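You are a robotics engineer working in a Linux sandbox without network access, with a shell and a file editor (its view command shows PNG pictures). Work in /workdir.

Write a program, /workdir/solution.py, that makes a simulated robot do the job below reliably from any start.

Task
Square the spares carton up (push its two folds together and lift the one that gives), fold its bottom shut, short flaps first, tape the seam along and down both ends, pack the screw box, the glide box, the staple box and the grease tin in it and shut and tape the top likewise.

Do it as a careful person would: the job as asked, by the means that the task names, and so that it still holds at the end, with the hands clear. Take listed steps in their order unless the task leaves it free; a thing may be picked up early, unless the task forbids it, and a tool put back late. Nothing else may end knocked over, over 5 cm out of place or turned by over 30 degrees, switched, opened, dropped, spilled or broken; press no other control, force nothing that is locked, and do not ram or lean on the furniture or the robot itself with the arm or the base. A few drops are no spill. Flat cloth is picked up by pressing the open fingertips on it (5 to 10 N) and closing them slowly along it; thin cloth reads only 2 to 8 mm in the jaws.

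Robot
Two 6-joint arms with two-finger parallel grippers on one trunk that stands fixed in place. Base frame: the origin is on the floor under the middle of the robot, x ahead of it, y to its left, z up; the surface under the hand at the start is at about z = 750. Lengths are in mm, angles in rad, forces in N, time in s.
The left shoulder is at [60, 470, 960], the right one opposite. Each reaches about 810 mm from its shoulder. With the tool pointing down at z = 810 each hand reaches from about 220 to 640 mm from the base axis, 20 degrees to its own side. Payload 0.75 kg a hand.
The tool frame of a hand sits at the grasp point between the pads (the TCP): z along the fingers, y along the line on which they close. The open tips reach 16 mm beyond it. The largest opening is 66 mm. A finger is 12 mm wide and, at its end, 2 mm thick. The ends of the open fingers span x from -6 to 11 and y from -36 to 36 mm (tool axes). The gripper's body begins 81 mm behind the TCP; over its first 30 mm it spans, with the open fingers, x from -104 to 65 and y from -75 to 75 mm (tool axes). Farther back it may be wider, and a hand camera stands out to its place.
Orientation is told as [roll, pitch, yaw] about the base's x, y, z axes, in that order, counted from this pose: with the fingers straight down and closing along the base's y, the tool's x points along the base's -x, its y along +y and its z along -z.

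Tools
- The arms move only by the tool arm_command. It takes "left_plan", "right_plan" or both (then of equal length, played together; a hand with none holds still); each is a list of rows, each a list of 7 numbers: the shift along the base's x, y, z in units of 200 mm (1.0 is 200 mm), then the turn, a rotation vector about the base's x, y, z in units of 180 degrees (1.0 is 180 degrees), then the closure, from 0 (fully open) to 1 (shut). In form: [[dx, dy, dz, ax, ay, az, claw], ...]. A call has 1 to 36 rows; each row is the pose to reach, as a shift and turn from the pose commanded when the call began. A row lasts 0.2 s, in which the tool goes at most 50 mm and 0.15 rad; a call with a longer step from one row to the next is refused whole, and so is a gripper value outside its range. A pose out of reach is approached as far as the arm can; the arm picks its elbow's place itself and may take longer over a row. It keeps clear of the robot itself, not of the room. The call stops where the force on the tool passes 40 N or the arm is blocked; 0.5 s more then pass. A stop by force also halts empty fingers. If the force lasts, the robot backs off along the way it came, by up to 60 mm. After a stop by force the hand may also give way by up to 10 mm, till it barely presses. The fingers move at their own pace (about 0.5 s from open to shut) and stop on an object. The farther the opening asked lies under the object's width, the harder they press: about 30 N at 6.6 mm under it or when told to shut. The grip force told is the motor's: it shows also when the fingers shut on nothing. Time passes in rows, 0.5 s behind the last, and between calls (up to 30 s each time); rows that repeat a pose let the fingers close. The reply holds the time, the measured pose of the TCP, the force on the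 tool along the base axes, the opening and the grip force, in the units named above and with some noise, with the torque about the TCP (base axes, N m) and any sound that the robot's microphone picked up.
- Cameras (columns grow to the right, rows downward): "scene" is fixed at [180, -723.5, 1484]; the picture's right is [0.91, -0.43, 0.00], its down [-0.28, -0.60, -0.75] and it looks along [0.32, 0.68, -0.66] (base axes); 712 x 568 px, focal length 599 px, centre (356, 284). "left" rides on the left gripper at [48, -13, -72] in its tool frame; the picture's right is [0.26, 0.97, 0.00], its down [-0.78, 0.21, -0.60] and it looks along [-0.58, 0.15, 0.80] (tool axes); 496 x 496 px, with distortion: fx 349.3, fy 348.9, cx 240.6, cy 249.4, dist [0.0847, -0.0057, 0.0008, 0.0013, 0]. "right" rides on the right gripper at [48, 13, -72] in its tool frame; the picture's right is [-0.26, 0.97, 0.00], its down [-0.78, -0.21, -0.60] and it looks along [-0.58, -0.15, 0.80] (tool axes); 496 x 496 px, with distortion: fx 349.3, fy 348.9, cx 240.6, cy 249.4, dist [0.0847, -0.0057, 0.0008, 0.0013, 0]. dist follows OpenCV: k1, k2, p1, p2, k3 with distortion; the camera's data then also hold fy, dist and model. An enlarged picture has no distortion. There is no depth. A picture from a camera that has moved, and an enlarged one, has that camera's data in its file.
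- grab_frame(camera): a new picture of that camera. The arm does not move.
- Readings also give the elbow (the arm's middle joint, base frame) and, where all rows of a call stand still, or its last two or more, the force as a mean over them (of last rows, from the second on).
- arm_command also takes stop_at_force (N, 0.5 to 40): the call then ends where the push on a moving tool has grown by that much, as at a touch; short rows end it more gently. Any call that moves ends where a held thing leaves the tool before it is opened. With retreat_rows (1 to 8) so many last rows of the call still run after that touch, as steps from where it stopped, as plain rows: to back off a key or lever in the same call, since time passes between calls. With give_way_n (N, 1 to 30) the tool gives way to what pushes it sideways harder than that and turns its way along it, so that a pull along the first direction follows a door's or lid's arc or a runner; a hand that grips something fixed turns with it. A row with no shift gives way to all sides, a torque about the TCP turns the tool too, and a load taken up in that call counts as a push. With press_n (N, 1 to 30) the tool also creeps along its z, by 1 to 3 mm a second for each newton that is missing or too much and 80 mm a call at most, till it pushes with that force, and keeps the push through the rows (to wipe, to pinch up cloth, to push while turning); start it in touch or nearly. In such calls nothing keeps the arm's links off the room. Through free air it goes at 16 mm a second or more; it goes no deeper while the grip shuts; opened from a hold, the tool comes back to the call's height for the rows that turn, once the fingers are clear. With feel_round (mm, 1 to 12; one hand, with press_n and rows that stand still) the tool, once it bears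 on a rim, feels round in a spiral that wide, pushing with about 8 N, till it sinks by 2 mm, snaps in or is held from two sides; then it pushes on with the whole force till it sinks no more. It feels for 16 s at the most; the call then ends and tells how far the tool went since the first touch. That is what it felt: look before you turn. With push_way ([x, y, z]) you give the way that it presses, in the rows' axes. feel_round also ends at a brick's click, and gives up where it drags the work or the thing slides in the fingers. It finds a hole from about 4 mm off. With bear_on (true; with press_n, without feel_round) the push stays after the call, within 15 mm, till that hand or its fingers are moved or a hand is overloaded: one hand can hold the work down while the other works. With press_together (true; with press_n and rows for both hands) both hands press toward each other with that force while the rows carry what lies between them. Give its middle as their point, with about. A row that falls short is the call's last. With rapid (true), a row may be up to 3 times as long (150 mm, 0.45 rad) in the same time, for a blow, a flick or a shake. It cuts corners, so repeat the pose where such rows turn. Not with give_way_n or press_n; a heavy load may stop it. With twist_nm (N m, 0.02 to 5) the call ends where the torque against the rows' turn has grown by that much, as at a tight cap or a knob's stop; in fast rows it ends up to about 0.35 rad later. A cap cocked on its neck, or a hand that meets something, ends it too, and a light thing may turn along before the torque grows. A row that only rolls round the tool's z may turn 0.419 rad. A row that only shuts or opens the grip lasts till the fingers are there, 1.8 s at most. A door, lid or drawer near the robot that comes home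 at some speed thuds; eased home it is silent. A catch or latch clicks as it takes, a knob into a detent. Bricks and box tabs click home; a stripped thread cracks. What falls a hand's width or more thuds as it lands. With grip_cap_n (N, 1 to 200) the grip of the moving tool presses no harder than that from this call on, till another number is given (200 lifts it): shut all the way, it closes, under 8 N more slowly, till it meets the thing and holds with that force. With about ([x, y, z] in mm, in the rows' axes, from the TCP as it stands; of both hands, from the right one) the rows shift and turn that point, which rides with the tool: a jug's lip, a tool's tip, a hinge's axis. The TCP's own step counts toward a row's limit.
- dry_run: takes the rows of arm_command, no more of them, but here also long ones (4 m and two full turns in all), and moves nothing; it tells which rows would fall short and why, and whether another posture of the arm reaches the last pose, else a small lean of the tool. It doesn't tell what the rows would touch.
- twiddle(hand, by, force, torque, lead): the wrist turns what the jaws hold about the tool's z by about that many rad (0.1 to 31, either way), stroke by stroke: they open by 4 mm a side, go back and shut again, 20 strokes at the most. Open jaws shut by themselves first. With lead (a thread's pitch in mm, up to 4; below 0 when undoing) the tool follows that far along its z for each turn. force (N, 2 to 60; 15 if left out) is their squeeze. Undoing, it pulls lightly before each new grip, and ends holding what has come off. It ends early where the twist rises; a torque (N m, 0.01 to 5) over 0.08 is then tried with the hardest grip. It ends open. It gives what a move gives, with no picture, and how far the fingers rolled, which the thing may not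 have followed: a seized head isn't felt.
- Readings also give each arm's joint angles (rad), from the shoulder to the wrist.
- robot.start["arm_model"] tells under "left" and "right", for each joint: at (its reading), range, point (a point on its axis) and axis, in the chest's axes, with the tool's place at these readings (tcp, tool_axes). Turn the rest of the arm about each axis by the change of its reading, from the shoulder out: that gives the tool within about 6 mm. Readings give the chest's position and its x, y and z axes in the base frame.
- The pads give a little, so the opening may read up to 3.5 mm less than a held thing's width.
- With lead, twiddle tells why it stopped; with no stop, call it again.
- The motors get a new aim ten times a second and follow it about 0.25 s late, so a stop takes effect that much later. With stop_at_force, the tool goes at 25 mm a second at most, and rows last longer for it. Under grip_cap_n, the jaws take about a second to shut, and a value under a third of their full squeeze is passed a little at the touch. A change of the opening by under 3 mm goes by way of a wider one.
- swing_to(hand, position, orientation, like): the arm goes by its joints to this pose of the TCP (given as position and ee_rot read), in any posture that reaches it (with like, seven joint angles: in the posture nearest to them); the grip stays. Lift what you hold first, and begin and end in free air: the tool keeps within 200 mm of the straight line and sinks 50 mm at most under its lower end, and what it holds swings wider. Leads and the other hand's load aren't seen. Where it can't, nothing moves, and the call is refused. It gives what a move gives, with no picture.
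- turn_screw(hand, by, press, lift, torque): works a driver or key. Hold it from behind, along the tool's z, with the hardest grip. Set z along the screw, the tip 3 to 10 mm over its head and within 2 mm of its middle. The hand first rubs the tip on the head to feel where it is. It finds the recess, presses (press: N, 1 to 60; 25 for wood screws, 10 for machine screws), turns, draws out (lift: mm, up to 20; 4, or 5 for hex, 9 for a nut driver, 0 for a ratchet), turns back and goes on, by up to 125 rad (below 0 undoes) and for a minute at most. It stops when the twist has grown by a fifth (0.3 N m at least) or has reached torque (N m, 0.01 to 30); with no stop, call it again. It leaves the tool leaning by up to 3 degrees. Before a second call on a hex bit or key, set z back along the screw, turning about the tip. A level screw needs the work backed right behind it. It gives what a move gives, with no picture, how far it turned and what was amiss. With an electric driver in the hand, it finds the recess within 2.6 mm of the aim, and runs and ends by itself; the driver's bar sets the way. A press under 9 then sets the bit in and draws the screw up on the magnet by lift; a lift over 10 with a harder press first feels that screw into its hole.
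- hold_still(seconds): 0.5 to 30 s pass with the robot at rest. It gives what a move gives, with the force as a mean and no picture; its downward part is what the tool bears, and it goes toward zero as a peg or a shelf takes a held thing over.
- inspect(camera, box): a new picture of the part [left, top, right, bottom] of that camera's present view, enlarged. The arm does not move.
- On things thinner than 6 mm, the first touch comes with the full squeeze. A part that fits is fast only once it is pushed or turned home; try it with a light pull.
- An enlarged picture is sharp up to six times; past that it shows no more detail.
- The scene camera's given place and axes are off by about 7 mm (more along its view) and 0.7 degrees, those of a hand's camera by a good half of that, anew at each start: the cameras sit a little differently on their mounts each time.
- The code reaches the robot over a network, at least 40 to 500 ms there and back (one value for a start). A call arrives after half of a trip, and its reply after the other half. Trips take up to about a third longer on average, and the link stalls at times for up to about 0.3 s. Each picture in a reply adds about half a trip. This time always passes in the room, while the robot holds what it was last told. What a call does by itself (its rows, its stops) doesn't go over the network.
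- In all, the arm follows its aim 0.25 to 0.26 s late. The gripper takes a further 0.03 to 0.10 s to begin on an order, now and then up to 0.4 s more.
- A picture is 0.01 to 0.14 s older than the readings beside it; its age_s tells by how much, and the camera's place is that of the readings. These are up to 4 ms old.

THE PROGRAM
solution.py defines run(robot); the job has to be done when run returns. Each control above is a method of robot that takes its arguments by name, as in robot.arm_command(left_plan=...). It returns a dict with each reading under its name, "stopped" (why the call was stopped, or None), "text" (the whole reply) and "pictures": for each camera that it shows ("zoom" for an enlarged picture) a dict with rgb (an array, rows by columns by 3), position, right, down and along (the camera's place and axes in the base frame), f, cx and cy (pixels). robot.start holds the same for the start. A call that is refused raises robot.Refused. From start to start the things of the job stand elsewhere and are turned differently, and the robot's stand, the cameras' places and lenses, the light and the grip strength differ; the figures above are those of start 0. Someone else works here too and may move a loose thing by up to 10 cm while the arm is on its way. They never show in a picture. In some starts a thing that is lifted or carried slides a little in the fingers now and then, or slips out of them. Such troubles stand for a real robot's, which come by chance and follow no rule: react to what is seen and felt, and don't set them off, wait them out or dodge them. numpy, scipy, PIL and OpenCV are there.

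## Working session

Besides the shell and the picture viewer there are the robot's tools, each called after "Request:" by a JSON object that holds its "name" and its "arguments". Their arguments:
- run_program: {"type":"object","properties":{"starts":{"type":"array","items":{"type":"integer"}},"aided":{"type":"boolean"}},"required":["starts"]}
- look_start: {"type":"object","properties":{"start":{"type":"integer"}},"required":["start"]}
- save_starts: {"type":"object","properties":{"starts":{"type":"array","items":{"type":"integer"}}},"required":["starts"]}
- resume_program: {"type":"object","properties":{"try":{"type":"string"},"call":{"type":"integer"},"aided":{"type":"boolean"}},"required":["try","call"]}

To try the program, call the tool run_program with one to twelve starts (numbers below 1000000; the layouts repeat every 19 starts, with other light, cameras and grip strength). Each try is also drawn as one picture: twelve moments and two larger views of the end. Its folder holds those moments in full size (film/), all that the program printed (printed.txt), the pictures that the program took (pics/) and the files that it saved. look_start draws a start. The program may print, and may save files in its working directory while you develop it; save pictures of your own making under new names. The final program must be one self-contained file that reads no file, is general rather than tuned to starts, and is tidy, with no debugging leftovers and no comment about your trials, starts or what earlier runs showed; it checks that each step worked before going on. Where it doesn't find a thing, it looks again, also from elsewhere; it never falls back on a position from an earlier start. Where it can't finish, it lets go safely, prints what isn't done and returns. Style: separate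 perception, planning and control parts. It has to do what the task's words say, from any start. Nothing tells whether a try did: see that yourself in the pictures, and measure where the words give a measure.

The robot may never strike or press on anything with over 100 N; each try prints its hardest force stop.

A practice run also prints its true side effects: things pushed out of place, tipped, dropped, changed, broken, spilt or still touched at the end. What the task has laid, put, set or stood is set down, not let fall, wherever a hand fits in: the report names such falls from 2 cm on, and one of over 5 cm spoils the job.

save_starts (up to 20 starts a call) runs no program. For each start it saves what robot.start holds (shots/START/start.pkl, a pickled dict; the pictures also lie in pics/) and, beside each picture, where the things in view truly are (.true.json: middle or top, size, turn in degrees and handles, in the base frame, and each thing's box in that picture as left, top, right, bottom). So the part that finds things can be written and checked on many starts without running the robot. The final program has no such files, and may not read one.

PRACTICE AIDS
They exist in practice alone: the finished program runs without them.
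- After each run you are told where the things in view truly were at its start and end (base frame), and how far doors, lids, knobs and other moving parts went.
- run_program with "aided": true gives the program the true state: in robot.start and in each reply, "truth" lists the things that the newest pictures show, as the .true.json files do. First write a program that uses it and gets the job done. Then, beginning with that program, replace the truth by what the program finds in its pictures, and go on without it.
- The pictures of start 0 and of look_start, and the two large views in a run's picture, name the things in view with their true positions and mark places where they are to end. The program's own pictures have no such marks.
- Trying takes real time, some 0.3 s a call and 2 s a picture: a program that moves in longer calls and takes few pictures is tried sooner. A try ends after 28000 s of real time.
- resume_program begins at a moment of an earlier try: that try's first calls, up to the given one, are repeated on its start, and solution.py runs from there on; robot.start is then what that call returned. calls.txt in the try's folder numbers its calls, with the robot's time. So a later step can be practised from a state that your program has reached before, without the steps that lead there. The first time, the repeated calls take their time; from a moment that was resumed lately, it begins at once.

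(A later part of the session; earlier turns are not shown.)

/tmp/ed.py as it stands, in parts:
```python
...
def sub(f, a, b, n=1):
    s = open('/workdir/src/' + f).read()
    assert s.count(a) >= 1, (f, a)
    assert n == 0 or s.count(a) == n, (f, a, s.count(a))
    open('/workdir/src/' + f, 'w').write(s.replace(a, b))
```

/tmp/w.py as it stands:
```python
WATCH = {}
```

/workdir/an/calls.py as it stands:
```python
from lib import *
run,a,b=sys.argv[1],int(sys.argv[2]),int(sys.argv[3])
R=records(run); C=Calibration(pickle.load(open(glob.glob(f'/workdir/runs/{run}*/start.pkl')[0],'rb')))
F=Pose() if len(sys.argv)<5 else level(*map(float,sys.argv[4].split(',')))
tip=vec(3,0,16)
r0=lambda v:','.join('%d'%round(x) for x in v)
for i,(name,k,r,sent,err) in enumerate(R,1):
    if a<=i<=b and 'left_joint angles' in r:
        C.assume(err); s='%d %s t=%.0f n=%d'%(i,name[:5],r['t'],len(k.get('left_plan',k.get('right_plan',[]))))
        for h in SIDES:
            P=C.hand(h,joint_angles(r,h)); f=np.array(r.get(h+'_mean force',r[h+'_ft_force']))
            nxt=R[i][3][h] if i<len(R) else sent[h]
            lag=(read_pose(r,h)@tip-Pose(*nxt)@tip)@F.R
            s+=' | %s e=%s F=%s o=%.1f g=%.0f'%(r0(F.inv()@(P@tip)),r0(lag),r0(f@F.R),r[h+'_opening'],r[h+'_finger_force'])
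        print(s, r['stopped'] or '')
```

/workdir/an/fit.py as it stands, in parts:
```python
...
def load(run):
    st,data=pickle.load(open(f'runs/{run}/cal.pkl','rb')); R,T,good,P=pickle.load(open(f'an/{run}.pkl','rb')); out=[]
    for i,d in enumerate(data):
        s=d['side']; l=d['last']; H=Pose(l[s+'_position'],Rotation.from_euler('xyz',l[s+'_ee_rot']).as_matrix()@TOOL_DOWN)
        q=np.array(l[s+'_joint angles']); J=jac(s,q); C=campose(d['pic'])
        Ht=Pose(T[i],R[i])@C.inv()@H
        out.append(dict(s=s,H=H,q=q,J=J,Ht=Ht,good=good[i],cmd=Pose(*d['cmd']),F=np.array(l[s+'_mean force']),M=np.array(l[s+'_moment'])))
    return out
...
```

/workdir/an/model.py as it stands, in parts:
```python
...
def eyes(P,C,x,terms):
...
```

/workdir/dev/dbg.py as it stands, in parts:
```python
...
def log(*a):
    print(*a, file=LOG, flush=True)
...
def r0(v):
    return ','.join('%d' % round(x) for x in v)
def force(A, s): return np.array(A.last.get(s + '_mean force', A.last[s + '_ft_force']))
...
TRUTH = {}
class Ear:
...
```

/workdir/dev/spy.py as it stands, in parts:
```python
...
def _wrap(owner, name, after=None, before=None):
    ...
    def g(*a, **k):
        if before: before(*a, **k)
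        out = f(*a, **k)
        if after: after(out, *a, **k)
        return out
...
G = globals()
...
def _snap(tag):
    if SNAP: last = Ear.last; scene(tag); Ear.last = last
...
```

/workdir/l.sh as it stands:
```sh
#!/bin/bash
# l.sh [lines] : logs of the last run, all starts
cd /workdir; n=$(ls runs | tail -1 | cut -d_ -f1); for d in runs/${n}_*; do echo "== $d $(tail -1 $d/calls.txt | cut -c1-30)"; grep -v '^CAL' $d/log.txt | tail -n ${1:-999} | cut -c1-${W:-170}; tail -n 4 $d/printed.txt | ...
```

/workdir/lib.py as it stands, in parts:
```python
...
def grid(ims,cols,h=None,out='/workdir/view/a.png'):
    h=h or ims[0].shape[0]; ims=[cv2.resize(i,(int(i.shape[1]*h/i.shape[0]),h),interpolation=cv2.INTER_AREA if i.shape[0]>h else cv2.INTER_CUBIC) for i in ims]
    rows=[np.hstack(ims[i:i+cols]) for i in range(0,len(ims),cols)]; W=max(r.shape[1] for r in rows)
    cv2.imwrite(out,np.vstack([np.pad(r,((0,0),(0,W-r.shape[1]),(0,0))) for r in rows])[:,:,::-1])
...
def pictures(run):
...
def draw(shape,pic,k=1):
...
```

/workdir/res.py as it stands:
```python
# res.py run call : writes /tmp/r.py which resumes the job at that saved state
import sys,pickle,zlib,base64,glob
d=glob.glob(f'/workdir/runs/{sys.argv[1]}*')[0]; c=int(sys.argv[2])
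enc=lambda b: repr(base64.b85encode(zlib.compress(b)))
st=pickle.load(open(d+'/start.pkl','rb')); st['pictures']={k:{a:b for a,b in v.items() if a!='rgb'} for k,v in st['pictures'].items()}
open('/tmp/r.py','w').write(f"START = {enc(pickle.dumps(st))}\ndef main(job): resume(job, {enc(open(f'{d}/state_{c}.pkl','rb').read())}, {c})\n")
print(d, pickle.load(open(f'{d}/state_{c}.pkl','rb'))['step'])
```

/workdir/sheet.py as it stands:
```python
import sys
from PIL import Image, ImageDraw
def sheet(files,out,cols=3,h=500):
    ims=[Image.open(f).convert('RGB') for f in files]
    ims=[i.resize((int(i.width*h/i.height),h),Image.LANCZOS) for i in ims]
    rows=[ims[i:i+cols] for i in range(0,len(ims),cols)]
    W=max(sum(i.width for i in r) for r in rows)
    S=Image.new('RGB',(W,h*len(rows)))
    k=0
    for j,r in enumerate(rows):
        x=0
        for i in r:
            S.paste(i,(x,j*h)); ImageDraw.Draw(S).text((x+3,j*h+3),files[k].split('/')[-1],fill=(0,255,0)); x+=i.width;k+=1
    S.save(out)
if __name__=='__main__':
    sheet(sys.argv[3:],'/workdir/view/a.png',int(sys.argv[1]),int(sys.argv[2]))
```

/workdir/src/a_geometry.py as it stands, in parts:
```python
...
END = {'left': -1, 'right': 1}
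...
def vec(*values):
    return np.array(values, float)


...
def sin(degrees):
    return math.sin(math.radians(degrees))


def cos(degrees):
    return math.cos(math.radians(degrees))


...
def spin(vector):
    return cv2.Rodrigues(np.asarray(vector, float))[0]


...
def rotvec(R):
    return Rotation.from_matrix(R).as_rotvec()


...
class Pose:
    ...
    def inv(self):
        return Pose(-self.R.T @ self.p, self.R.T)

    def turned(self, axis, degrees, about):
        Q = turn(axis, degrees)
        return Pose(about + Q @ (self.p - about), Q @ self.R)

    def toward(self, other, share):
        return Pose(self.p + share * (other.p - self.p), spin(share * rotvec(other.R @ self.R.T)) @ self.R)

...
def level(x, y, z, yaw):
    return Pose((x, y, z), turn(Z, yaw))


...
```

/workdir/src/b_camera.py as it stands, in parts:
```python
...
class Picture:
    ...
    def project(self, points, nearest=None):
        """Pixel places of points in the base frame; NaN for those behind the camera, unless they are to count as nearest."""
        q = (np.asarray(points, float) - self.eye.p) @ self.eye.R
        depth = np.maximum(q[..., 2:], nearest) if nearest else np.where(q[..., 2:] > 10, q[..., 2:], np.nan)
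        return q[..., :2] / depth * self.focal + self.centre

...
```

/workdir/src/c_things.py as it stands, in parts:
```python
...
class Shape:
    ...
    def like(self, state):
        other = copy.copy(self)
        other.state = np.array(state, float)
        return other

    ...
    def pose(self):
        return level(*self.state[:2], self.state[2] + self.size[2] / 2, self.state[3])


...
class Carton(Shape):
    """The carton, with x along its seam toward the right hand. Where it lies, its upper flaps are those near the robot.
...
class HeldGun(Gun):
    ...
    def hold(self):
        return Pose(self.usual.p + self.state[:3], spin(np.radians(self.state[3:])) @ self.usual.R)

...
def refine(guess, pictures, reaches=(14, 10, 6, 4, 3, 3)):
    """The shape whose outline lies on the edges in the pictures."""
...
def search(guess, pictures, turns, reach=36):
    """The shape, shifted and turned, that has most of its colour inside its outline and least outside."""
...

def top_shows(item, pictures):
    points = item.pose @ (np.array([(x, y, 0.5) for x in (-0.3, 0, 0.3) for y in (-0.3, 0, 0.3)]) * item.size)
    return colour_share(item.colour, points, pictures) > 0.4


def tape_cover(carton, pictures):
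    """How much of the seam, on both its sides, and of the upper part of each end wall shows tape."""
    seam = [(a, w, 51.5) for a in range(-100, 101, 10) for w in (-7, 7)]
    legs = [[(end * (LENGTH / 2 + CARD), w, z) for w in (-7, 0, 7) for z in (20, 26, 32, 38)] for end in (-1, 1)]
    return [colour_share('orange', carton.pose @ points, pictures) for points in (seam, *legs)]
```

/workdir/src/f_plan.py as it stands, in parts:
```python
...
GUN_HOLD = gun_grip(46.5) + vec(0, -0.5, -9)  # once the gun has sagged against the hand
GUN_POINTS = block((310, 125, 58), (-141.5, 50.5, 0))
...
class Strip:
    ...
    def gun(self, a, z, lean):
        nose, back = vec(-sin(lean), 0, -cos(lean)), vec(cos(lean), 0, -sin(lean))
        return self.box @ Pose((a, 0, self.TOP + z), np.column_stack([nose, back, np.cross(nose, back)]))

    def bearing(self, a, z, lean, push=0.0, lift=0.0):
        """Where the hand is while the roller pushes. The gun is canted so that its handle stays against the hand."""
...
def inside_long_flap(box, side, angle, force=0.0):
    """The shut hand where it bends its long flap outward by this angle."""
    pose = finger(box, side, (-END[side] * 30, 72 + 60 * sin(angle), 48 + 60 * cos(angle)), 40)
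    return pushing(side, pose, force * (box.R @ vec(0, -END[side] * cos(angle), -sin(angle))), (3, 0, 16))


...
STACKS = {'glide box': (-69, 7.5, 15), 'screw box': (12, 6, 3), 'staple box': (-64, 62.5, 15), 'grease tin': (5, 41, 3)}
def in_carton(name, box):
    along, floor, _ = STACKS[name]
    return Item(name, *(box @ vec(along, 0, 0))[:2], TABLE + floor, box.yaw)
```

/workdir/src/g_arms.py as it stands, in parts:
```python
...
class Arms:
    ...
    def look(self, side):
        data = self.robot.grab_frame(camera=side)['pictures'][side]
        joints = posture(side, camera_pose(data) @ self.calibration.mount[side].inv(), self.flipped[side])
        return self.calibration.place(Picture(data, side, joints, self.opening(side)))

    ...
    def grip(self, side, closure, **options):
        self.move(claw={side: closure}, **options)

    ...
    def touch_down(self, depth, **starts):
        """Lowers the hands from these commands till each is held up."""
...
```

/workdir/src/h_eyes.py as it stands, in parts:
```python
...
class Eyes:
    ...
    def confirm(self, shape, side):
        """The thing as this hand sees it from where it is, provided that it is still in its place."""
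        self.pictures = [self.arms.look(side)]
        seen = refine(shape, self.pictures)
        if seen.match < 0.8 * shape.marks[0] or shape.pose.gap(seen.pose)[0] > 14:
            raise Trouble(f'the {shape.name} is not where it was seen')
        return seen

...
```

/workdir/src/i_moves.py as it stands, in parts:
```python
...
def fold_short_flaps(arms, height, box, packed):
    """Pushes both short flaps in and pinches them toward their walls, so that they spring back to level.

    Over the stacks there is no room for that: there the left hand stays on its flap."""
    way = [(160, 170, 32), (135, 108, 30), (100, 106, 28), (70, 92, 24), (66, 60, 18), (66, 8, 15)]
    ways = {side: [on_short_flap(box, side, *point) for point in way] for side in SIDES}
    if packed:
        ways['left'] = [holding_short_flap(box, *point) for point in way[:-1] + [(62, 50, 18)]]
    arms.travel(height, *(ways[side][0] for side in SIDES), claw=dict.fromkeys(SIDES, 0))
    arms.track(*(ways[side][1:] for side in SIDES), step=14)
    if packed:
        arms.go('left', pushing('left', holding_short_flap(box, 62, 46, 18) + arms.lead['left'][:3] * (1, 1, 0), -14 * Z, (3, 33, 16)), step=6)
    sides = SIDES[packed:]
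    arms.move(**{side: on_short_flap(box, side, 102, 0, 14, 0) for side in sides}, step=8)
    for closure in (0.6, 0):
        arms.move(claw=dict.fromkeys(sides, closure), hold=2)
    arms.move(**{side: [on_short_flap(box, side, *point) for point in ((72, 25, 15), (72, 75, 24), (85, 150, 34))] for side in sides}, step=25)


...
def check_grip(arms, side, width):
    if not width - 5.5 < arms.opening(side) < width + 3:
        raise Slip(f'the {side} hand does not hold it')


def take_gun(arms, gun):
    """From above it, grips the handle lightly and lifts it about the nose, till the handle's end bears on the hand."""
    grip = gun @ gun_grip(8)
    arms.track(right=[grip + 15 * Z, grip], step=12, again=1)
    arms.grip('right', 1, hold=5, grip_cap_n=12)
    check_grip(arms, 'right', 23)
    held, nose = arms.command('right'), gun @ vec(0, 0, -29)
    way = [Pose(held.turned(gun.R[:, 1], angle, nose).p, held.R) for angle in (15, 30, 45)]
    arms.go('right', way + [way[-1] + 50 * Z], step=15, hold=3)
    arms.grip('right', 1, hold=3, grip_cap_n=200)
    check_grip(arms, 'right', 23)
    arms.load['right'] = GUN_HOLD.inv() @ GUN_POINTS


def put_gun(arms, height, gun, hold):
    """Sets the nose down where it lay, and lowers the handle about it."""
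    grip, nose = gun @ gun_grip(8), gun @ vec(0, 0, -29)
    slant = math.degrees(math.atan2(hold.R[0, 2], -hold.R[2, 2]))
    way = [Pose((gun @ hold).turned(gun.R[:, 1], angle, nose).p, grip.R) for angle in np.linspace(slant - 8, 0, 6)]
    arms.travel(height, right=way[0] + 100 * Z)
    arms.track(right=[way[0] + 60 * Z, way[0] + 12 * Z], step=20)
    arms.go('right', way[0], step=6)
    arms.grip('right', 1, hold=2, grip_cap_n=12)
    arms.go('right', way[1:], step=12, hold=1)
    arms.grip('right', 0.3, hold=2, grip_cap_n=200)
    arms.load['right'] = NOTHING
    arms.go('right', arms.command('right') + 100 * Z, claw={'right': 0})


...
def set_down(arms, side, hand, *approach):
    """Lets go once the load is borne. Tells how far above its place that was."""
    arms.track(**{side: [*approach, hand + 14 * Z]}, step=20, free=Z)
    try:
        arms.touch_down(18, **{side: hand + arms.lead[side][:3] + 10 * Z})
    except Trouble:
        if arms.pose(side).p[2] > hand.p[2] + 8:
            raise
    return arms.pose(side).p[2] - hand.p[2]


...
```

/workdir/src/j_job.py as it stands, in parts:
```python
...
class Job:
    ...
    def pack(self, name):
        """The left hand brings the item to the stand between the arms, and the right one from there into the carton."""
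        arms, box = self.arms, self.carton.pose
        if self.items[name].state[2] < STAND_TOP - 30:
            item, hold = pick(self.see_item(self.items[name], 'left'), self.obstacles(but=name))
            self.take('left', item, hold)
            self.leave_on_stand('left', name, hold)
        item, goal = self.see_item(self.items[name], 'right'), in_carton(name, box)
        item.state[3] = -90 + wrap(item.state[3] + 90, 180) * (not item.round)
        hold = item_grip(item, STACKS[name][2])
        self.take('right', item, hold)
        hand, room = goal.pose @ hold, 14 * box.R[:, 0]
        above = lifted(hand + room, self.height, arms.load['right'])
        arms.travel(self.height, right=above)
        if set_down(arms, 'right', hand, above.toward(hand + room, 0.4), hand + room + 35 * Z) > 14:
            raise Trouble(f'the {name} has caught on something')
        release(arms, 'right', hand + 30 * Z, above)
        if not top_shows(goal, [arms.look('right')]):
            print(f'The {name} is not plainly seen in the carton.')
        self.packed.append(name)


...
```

```bash
cd /workdir; ./py an/calls.py 074_start6 102 120 390,-156,872,-47; echo; ./py an/calls.py 073_start6 102 105 388,-154,872,-48; echo; ./py an/calls.py 074_start3 160 165; ./py an/calls.py 074_start3 179 184;  ./py an/calls.py 074_start3 198 204; grep -A6 "== fold the bottom shut 0" runs/074_start3/log.txt | cut -c1-150; rm -f view/a.png; python3 sheet.py 3 420 $(ls runs/074_start6/v*trouble*) $(ls runs/074_start3/v*trouble* | head -4) $(ls runs/074_start3/v*put_gun* | head -1)
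```

```text
102 arm_c t=234 n=5 | -99,-1,-6 e=0,-2,-1 F=3,-1,6 o=65.9 g=0 | 86,19,-3 e=0,-1,0 F=1,3,7 o=66.0 g=0 
103 arm_c t=235 n=2 | -98,-2,2 e=-2,9,-28 F=4,0,-6 o=66.0 g=1 | 92,21,1 e=-12,-4,-19 F=-1,2,-5 o=66.0 g=0 
104 arm_c t=236 n=3 | -101,-8,6 e=-5,2,-24 F=4,-1,-1 o=27.1 g=3 | 104,19,2 e=0,-6,-18 F=1,3,-1 o=26.7 g=2 
105 arm_c t=238 n=3 | -99,-9,7 e=-3,2,-23 F=17,-5,-1 o=66.1 g=0 | 102,21,4 e=-3,-5,-17 F=1,3,-4 o=66.0 g=1 
106 arm_c t=240 n=6 | -115,-8,130 e=0,1,-22 F=17,-6,2 o=66.1 g=0 | 112,18,129 e=-1,-3,-8 F=-7,-11,-3 o=65.9 g=0 
108 arm_c t=244 n=18 | -197,60,244 e=0,0,-8 F=-15,3,-10 o=66.1 g=0 | 99,-167,264 e=2,3,-5 F=4,8,5 o=65.9 g=0 
111 arm_c t=248 n=9 | -211,138,256 e=6,1,-18 F=13,-1,4 o=66.1 g=0 | 32,-223,298 e=1,2,-3 F=2,5,5 o=65.9 g=0 
114 arm_c t=254 n=20 | 19,112,157 e=-1,2,-13 F=-7,2,0 o=0.0 g=21 | -18,-113,158 e=1,-1,-2 F=0,-1,3 o=0.0 g=20 
115 arm_c t=256 n=3 | 17,113,101 e=-1,1,-12 F=8,-2,4 o=0.0 g=20 | -18,-113,109 e=0,-1,-1 F=1,2,3 o=0.0 g=20 
116 arm_c t=256 n=1 | 18,112,117 e=-2,2,-39 F=3,0,-4 o=0.0 g=21 | -18,-112,108 e=1,0,-7 F=4,8,0 o=0.0 g=21 
117 arm_c t=260 n=13 | 17,77,108 e=15,64,3 F=14,5,13 o=0.0 g=20 | -12,-55,108 e=-3,-8,-4 F=-5,-20,4 o=0.0 g=21 
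118 arm_c t=262 n=7 | -2,13,81 e=6,16,7 F=4,0,14 o=0.0 g=20 | -3,-25,86 e=-4,-5,3 F=-3,-16,10 o=0.0 g=21 
119 arm_c t=264 n=7 | 0,32,80 e=0,0,0 F=-8,1,1 o=0.0 g=20 | 3,-18,72 e=0,0,0 F=0,-3,3 o=0.0 g=20 stopped in row 7 (right hand): the force on the tool passed its limit at 40 N (the readings are from after the stop); the commanded pose is now the measured one

102 arm_c t=233 n=5 | -98,-1,-5 e=0,-2,0 F=3,-1,6 o=66.2 g=1 | 87,18,-4 e=-1,0,0 F=1,2,7 o=65.7 g=0 
103 arm_c t=234 n=2 | -97,-3,2 e=-3,10,-28 F=3,0,-6 o=66.3 g=2 | 93,21,1 e=-13,-4,-19 F=-1,1,-5 o=65.7 g=0 
104 arm_c t=235 n=3 | -100,-11,6 e=-6,2,-25 F=-3,1,-1 o=27.1 g=3 | 104,20,2 e=-1,-5,-17 F=1,4,-1 o=26.9 g=2 
105 arm_c t=237 n=3 | -98,-10,7 e=-4,1,-23 F=10,-3,-2 o=65.8 g=0 | 103,22,5 e=-3,-5,-16 F=1,4,-3 o=66.2 g=1 

161 arm_c t=382 n=4 | 247,34,1142 e=0,-3,-12 F=-1,3,-5 o=65.7 g=0 | 358,-548,773 e=-1,0,-1 F=1,1,5 o=65.5 g=0 
162 arm_c t=384 n=2 | 247,34,1142 e=0,-3,-12 F=-2,2,-4 o=65.7 g=0 | 360,-548,760 e=-1,0,-1 F=3,-1,4 o=65.5 g=0 
163 arm_c t=388 n=6 | 247,34,1143 e=0,-3,-12 F=-1,1,-3 o=65.7 g=0 | 358,-547,757 e=-3,1,-3 F=2,0,3 o=21.8 g=10 
164 arm_c t=390 n=19 | 248,33,1143 e=0,0,0 F=5,-10,9 o=65.7 g=0 | 394,-549,840 e=0,0,0 F=2,-1,4 o=0.0 g=20 stopped in row 9 (right hand): the held thing left the tool; the commanded pose is now the measured one
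180 arm_c t=431 n=4 | 249,31,1134 e=1,-1,-8 F=-1,4,-3 o=65.7 g=0 | 360,-551,773 e=0,0,-1 F=2,-1,4 o=65.8 g=0 
181 arm_c t=432 n=2 | 249,31,1134 e=1,-1,-8 F=-3,5,-4 o=65.7 g=0 | 359,-551,760 e=0,-1,0 F=2,-1,5 o=65.8 g=0 
182 arm_c t=436 n=6 | 249,31,1134 e=1,-1,-8 F=-2,5,-3 o=65.7 g=0 | 358,-550,758 e=-1,0,-2 F=2,-1,3 o=21.8 g=10 
183 arm_c t=439 n=19 | 248,31,1134 e=0,0,0 F=-6,13,-10 o=65.7 g=0 | 405,-550,867 e=0,0,0 F=3,-1,1 o=22.4 g=12 stopped in row 11 (right hand): the force on the tool passed its limit at 40 N (the readings are from after the stop); the commanded pose is now the measured one
199 arm_c t=481 n=4 | 249,32,1134 e=0,0,-7 F=-2,6,-3 o=65.7 g=0 | 356,-585,773 e=0,0,0 F=3,0,5 o=66.1 g=0 
200 arm_c t=482 n=2 | 249,32,1134 e=0,0,-7 F=-3,4,-3 o=65.7 g=0 | 357,-584,760 e=0,0,1 F=2,-1,4 o=66.1 g=0 
201 arm_c t=487 n=6 | 249,32,1134 e=0,-1,-7 F=-2,4,-3 o=65.7 g=0 | 355,-584,758 e=-1,1,-1 F=0,0,3 o=22.0 g=10 
202 arm_c t=491 n=19 | 249,32,1135 e=0,-1,-7 F=-1,3,-2 o=65.7 g=0 | 433,-577,939 e=-6,2,-19 F=2,-1,-11 o=22.0 g=11 
203 arm_c t=493 n=4 | 249,32,1135 e=0,-1,-8 F=-1,3,-2 o=65.7 g=0 | 433,-577,939 e=-5,2,-18 F=4,-1,-10 o=21.7 g=26 
== fold the bottom shut 0 t=237 c=96
    fold_short_flaps done   t=257 c=106
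    see carton [314,-152,748,-48,87,90,90,1,0] m=0.83 d=0.4 So | true 314,-154,874 yaw -49 lbf82 lw87 rbf83 t=262 c=110
    short left 82
    short right 82
      ! stopped 276.7 stopped in row 7 (right hand): the force on the tool passed its limit at 41 N (the readings are from after the stop); th
   TROUBLE Trouble('stopped in row 7 (right hand): the force on the tool passed its limit at 41 N (the readings are from after the stop); the commande
```

View /workdir/view/a.png

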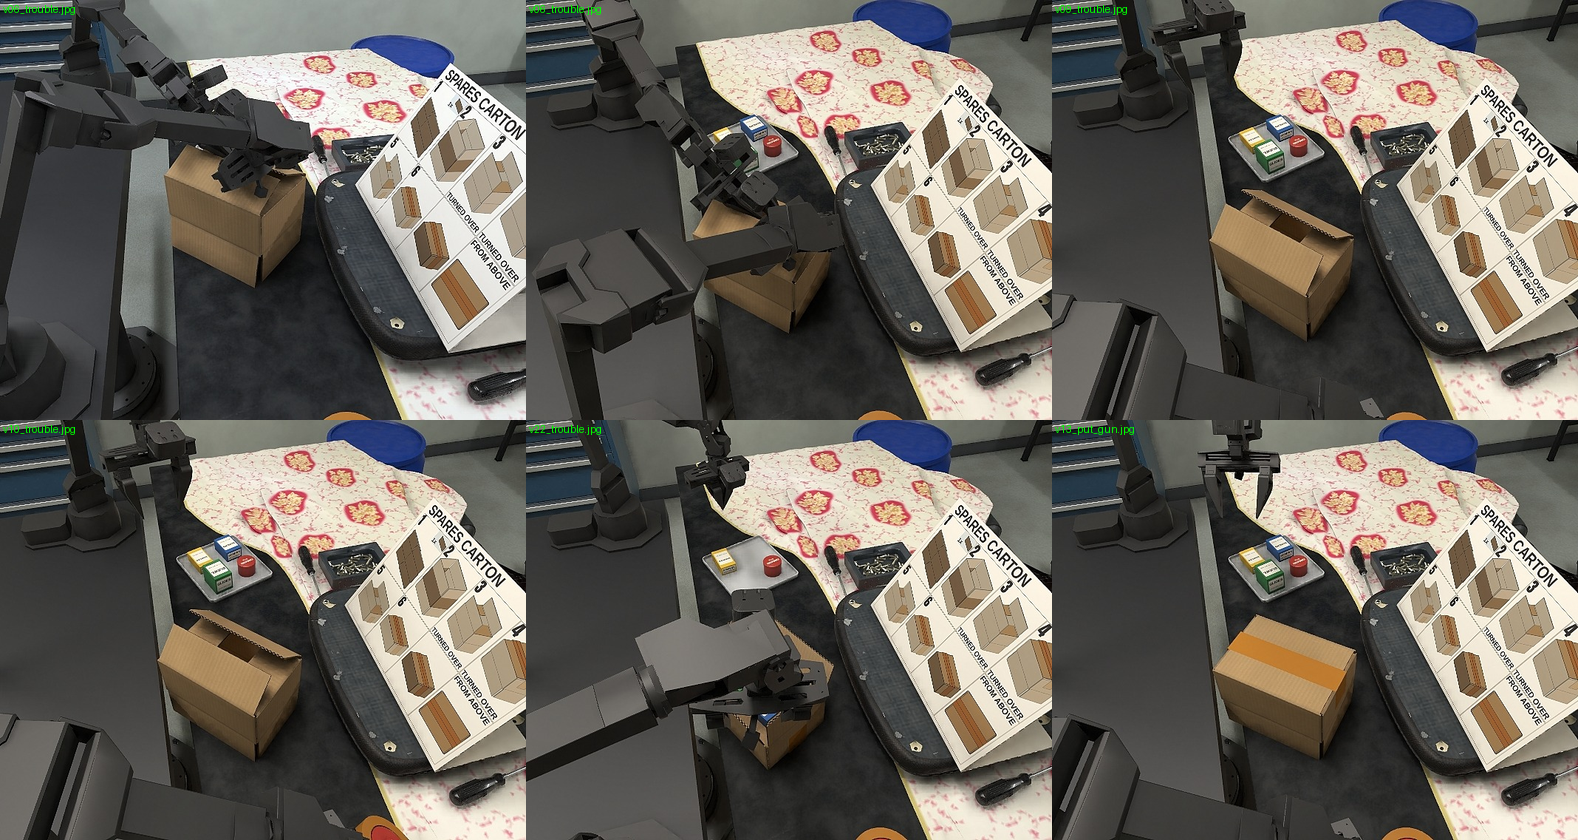

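```bash
cd /workdir; cat > /tmp/a.py <<'EOF'
from lib import *
ims=[]
P=pictures('074_start6'); box=level(395,-164,797,-56)
for name,c in zip(STACKS,(318,365,410,459)):
    p=min((q for q in P if q.side=='right'),key=lambda q:abs(q.call-c)); g=in_carton(name,box); f=refine(g,[p]); t=p.truth.get(name)
    print(name,p.call,g.state,f.state,round(f.match,2),t and (box.inv()@vec(*t['centre']),t['yaw'],t.get('tilt'))); ims.append(draw(f,p))
for a,b in ((214,220),(555,560)): ims+=[q.rgb for q in P if a<q.call<b][:2]
grid([i[::-1,::-1] for i in ims],4,400)
EOF
rm -f view/a.png; ./py /tmp/a.py
```

```text
glide box 319 [ 356.42 -106.8   757.5   -56.  ] [ 358.79 -104.86  757.3   -56.86] 0.9 (array([-71.26,   3.44, -12.  ]), -147.0, 0)
screw box 366 [ 401.71 -173.95  756.    -56.  ] [ 399.5  -165.76  755.4   -56.66] 0.74 (array([  7.5 ,   2.18, -24.  ]), -147.0, 3)
staple box 411 [ 359.21 -110.94  812.5   -56.  ] [ 360.26 -108.13  813.49  -56.52] 0.83 (array([-68.22,   2.59,  29.  ]), -147.0, 0)
grease tin 460 [ 397.8  -168.15  791.    -56.  ] [ 395.98 -165.66  790.75  -62.58] 0.92 (array([ 0.83, -0.56, 13.  ]), 152.0, 3)
```

View /workdir/view/a.png

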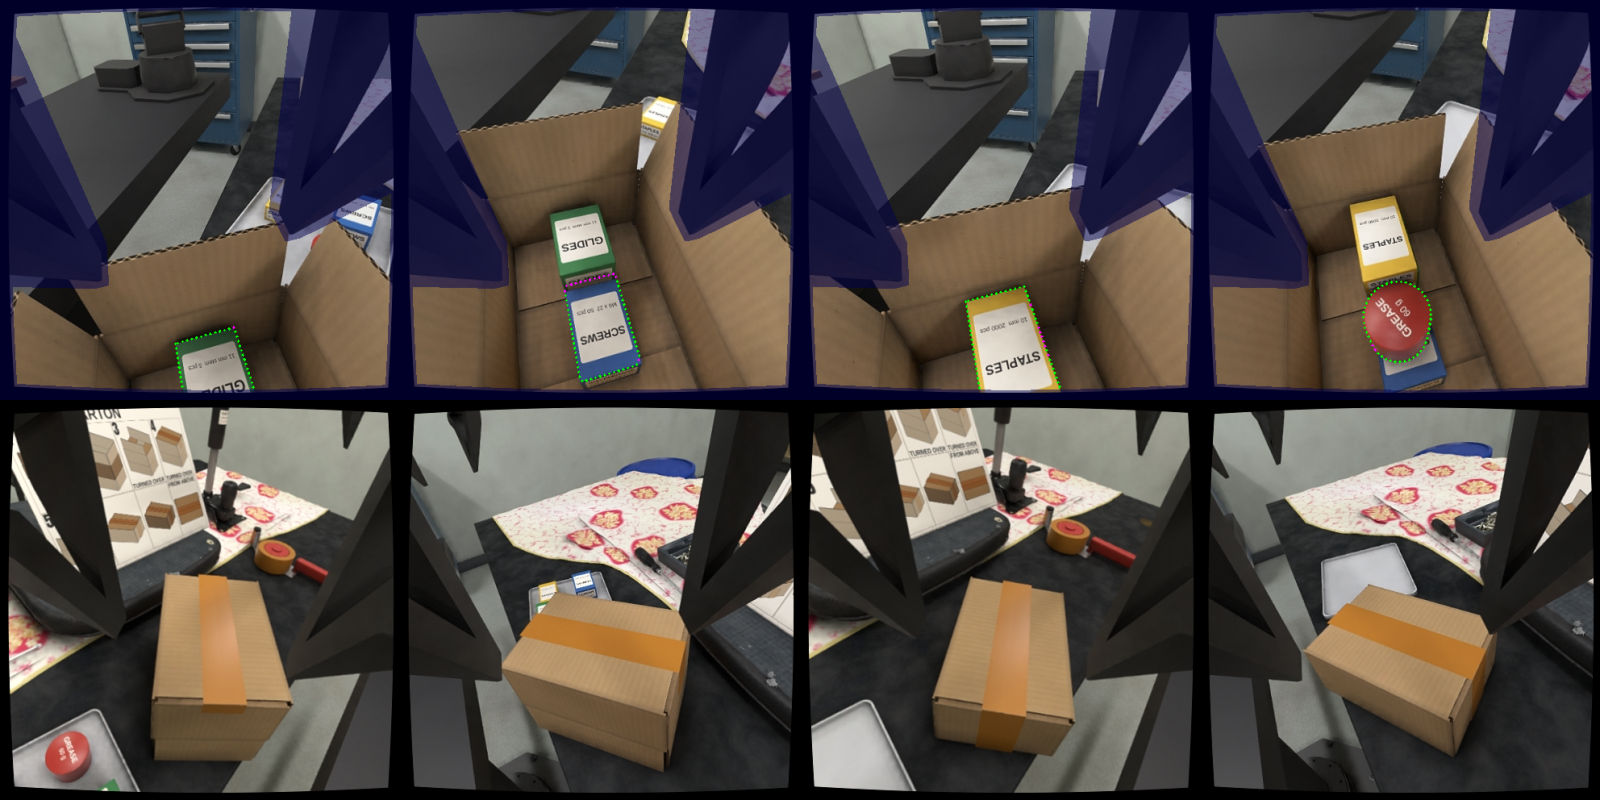

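```bash
cd /workdir; cat > an/tapes.py <<'EOF'
from lib import *
import re
ims=[]
for run in sys.argv[1:]:
    P=pictures(run); L=open(glob.glob(f'/workdir/runs/{run}*/log.txt')[0]).read().split('\n')
    for i,l in enumerate(L):
        if 'cover' in l:
            m=re.search(r'\[([-\d,]+)\].* (\w)(\w).*c=(\d+)',L[i-1]); st=list(map(float,m[1].split(','))); c=Carton(0,0,0,False,m[3]=='c').like(st); k=int(m[4])
            Q=[q for q in P if k-4<q.call<=k][-2:]; c=refine(c,Q); row=[]
            def ortho(p,o,u,v,nu,nv):
                g=o+np.arange(nu)[None,:,None]*u+np.arange(nv)[:,None,None]*v
                px=p.project(c.pose@g).astype(np.float32); return cv2.remap(p.rgb,px[...,0],px[...,1],cv2.INTER_CUBIC)
            row=[ortho(Q[0],vec(-113.5,-80,-55),Y,Z,160,110).transpose(1,0,2)[::-1],ortho(Q[0],vec(-125,80,51.5),X,-Y,250,160),ortho(Q[1],vec(113.5,80,55),-Z,-Y,110,160)]
            im=np.hstack(row); im[80,::6]=0; ims.append(im); print(run,k,l.strip()[:60])
grid(ims,3 if len(ims)>4 else 2,160 if len(ims)>4 else 240)
EOF
rm -f view/a.png; ./py an/tapes.py 074_start6 074_start3
```

```text
074_start6 219 cover [1.0, 0.9200000166893005, 1.0]
074_start6 562 cover [1.0, 1.0, 1.0]
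074_start3 258 cover [1.0, 0.8899999856948853, 1.0]
074_start3 647 cover [1.0, 1.0, 1.0]
```

View /workdir/view/a.png

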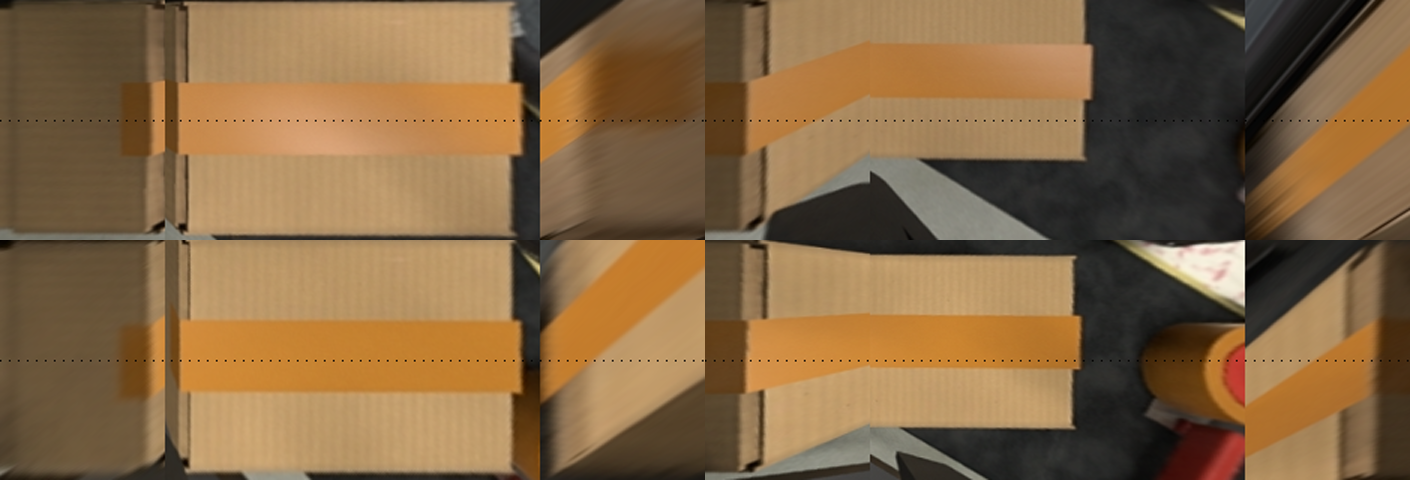

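```bash
cd /workdir; sed -i 's/r.\\\[(\[-\\d,\]+)\\\].\* (\\w)(\\w).\*c=(\\d+)./r"\\[([-\\d,]+)\\] m=\\S+ d=\\S+ (\\w)(\\w).*c=(\\d+)"/' an/tapes.py; grep -n "re.search" an/tapes.py | cut -c1-120; sed -n '/== tape the top/,$p' runs/074_start6/log.txt | grep "strip\|~" | cut -c1-100 | tail -22
cat > /tmp/e1.py <<'EOF'
from ed import sub
sub('i_moves.py', "for closure in (0.6, 0):", "for closure in (0.69, 0):")
sub('i_moves.py', '''    check_grip(arms, 'right', 23)
    held, nose''', '''    check_grip(arms, 'right', 23)
    arms.load['right'] = GUN_HOLD.inv() @ GUN_POINTS
    held, nose''')
sub('i_moves.py', '''    check_grip(arms, 'right', 23)
    arms.load['right'] = GUN_HOLD.inv() @ GUN_POINTS


''', '''    check_grip(arms, 'right', 23)


''')
sub('i_moves.py', '''    way = [Pose((gun @ hold).turned(gun.R[:, 1], angle, nose).p, grip.R) for angle in np.linspace(slant - 8, 0, 6)]
''', '''    way = [Pose(grip.toward(gun @ hold, share).turned(gun.R[:, 1], share * (slant - 8), nose).p, grip.R) for share in np.linspace(1, 0, 6)]
''')
sub('i_moves.py', "arms.touch_down(18, **{side: hand + arms.lead[side][:3] + 10 * Z})", "arms.touch_down(12, **{side: hand + arms.lead[side][:3] + 9 * Z})")
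sub('f_plan.py', "(-END[side] * 30, 72", "(-END[side] * 30 - 13, 72")
s = open('/workdir/src/c_things.py').read(); a, b = s.index('def top_shows'), s.index('def tape_cover')
open('/workdir/src/c_things.py', 'w').write(s[:a] + s[b:])
sub('j_job.py', '''        if not top_shows(goal, [arms.look('right')]):
            print(f'The {name} is not plainly seen in the carton.')
        self.packed.append(name)
''', '''        self.items[name] = goal
        self.items[name] = self.eyes.confirm(goal, 'right')
        self.packed.append(name)
''')
EOF
./py /tmp/e1.py; cat >> dev/spy.py <<'EOF'
def true_gun(G0):
    from scipy.optimize import least_squares
    g = TRUTH['red tape gun']
    def make(x): return Pose(G0.p + x[:3], spin(x[3:] / 100) @ G0.R)
    def res(x):
        T = make(x); yaw = math.radians(g['yaw'])
        return np.r_[T @ vec(-141.5, 50.5, 0) - g['centre'], T @ vec(-234.5, 33, 0) - g['handles'][0], math.degrees(math.acos(T.R[2, 2])) - g['tilt'],
                     57 * (T.R[1, 0] * math.cos(yaw) - T.R[0, 0] * math.sin(yaw)), x[3:] * .03]
    return make(least_squares(res, np.zeros(6)).x)
def _tlog(out, S, point, hand):
    if not G.get('TLOG'): return
    _snap('tape'); l, r = (vec(*TRUTH[n]['centre']) for n in ('left wall', 'right wall')); K = level(*(l + r) / 2, bearing(r - l))
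    B = hand @ S.hold.inv(); T = K.inv() @ true_gun(B); top = vec(0, 0, 51.5); z = T.R[:, 2]; want = S.bearing(*point) @ S.hold.inv()
    log('          want', r0(S.box.inv() @ want.p - top), 'read', r0(S.box.inv() @ B.p - top), 'TRUE', r0(T.p - top), 'lean %.0f yaw %.1f tilt %.1f' % (math.degrees(math.atan2(-T.R[0, 0], -T.R[2, 0])), math.degrees(math.asin(z[0])), math.degrees(math.asin(z[2]))),
        'slip', r0(np.degrees(rotvec(B.R.T @ K.R @ T.R))), 'box', r0(S.box.inv() @ K.p), '%.1f' % (K.yaw - S.box.yaw), 'L', r0(force(Ear.A, 'left') @ K.R))
_wrap(Strip, 'steer', _tlog)
EOF
python3 res.py 074_start6 158; echo "TLOG=1; STEPS=1" > /tmp/w.py; ./b.sh dev/spy.py /tmp/r.py /tmp/w.py && echo built
```

```text
8:            m=re.search(r"\[([-\d,]+)\] m=\S+ d=\S+ (\w)(\w).*c=(\d+)",L[i-1]); st=list(map(float,m[1].split(','))); c
      strip 126,2,23,-4,1 lead -1,2,-1 F 2,1,-11
      strip 90,18,-4,0,0 lead 3,4,3 F 1,12,0
      ~ 1021.8 heard: rip
      strip 78,12,-9,0,-9 lead -1,5,3 F 3,-2,7
      ~ 1023.9 heard: rip
      strip 24,12,-9,0,-9 lead 0,4,3 F 3,-6,1
      ~ 1037.2 heard: rip, rip
      strip -88,12,-9,0,-9 lead 1,4,3 F 6,-7,2
      ~ 1038.3 heard: rip
      strip -100,12,-9,0,-6 lead 3,3,3 F 7,-7,0
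      strip -136,-12,-54,0,0 lead 1,6,12 F 17,-11,-4
      ~ 1047.1 heard: rip
      strip -126,-18,-54,6,0 lead 1,8,12 F -24,11,-6
      ~ 1048.3 heard: rip
      strip -126,-36,-54,6,0 lead 1,7,11 F -7,0,1
      ~ 1049.8 heard: rip, snap, rip
      strip -126,-64,-54,6,0 lead 1,8,10 F -8,0,0
      ~ 1051.2 heard: snap
      strip -126,-64,-42,6,0 lead 1,6,8 F -19,9,-8
      strip -126,-54,-32,5,0 lead 1,5,5 F -17,9,-5
      strip -156,-50,-30,0,0 lead 2,3,7 F 12,-8,-4
    lay_strip done   t=1055 c=542
/workdir/runs/074_start6 tape the bottom
built
```

Request:
{"name": "resume_program", "arguments": {"try": "074_start6", "call": 158, "aided": true}}

```text
start 6: the program ran to its end; ended at 348 s after 0 calls; force stops 1, the hardest at 40 N; side effects: none; picture: runs/075_start6/film.png
truly, at the start (base frame, mm): spares carton middle [429.0, -200.0, 752.0], turned -90.0 degrees; screw box middle [475.0, 156.0, 771.0], turned 166.0 degrees; spares carton inside top [387.0, -200.0, 828.0], turned -90.0 degrees; glide box middle [361.0, 78.0, 781.0], turned 166.0 degrees; staple box middle [386.0, 177.0, 768.0], turned 166.0 degrees; grease tin middle [450.0, 55.0, 774.0], turned 166.0 degrees; picking tray middle [418.0, 117.0, 757.0], turned 166.0 degrees; spares carton left bottom flap middle [347.0, -165.0, 758.0], turned to 0.0 degrees (shut 90.0, open 0.0); spares carton front bottom flap middle [343.0, -200.0, 752.0], turned to 0.0 degrees (shut 90.0, open 0.0); spares carton left wall middle [429.0, -165.0, 758.0], turned to 2.0 degrees (shut 90.0, open 0.0); spares carton back bottom flap middle [343.0, -350.0, 761.0], turned to 0.0 degrees (shut 90.0, open 0.0); spares carton back wall middle [429.0, -350.0, 761.0], turned to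 178.0 degrees (shut 90.0, open 0.0); spares carton right bottom flap middle [347.0, -385.0, 754.0], turned to -0.0 degrees (shut 90.0, open 0.0); spares carton left top flap middle [512.0, -165.0, 758.0], turned to 0.0 degrees (shut 90.0, open 0.0); screw middle [636.0, -76.0, 821.0], turned -90.0 degrees; spares carton right wall middle [429.0, -385.0, 754.0], turned to 2.0 degrees (shut 90.0, open 0.0)
truly, at the end (base frame, mm): spares carton middle [406.0, -267.0, 874.0], turned 36.0 degrees; screw box middle [475.0, 156.0, 771.0], turned 166.0 degrees; glide box middle [361.0, 78.0, 781.0], turned 166.0 degrees; staple box middle [386.0, 177.0, 768.0], turned 166.0 degrees; grease tin middle [450.0, 55.0, 774.0], turned 166.0 degrees; spares carton front bottom flap middle [391.0, -247.0, 951.0], turned to 41.3 degrees (shut 90.0, open 0.0); spares carton back bottom flap middle [311.0, -127.0, 957.0], turned to -24.5 degrees (shut 90.0, open 0.0); spares carton left bottom flap middle [305.0, -248.0, 919.0], turned to 89.4 degrees (shut 90.0, open 0.0); spares carton left wall middle [273.0, -269.0, 874.0], turned to 87.4 degrees (shut 90.0, open 0.0); spares carton right bottom flap middle [421.0, -158.0, 918.0], turned to 89.7 degrees (shut 90.0, open 0.0); spares carton back wall middle [320.0, -140.0, 874.0], turned to 92.6 degrees (shut 90.0, open 0.0); spares carton right wall middle [453.0, -137.0, 874.0], turned to 87.4 degrees (shut 90.0, open 0.0); spares carton left top flap middle [273.0, -269.0, 791.0], turned to 0.0 degrees (shut 90.0, open 0.0); spares carton front top flap middle [404.0, -264.0, 788.0], turned to 5.3 degrees (shut 90.0, open 0.0); spares carton back top flap middle [320.0, -139.0, 788.0], turned to -0.4 degrees (shut 90.0,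 open 0.0); picking tray middle [418.0, 117.0, 757.0], turned 166.0 degrees
truly, parts that move: spares carton left bottom flap turns from 90 (shut) to 0 (open) degrees: 0 at the start, 0 to 151.9 on the way, 89.4 at the end; spares carton front bottom flap turns from 90 (shut) to 0 (open) degrees: 0 at the start, 0 to 83.6 on the way, 41.3 at the end; spares carton left wall turns from 90 (shut) to 0 (open) degrees: 2 at the start, 2 to 135 on the way, 87.4 at the end; spares carton back bottom flap turns from 90 (shut) to 0 (open) degrees: 0 at the start, -53.4 to 27.5 on the way, -24.5 at the end; spares carton back wall turns from 90 (shut) to 0 (open) degrees: 178 at the start, 45 to 178 on the way, 92.6 at the end; spares carton right bottom flap turns from 90 (shut) to 0 (open) degrees: -0 at the start, -0 to 150.3 on the way, 89.7 at the end; spares carton left top flap turns from 90 (shut) to 0 (open) degrees: 0 at the start, 0 to 0 on the way, 0 at the end; spares carton right wall turns from 90 (shut) to 0 (open) degrees: 2 at the start, 2 to 135 on the way, 87.4 at the end
```

```bash
cd /workdir; W=190 ./l.sh
```

```text
== runs/075_start6 158 348.0 s grab_frame
^^^^^^^^^^^^^^^^^^^^^^^^^^^^^^^^^^^^^^^^^^^^^^^^^^^^^^^^^^^^^^^^^^^^^^^^^^^^^^^^^^^^^^^^^^^^^^^^^^^^^^^^^^^^^^^^^^^^^^^^^^^^^^^^^^^^^^^^^^^^^^^^^^^^^^^^^^^^^^^^^^^^^^^^^^^^^^^^^^^^^^^^^^^^^^
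  File "solution.py", line 1783, in resume
    job.run()
    ~~~~~~~^^
  File "solution.py", line 1471, in run
    while steps and self.attempt(*steps[0]):
                    ~~~~~~~~~~~~^^^^^^^^^^^
  File "solution.py", line 1713, in g
    if before: before(*a, **k)
               ~~~~~~^^^^^^^^^
  File "solution.py", line 1775, in _save
    pickle.dump(st, open('state_%d.pkl' % Ear.calls, 'wb'))
    ~~~~~~~~~~~^^^^^^^^^^^^^^^^^^^^^^^^^^^^^^^^^^^^^^^^^^^^
AttributeError: Can't get local object 'resume.<locals>.<lambda>'

END t=348 c=158
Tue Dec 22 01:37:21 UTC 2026
```

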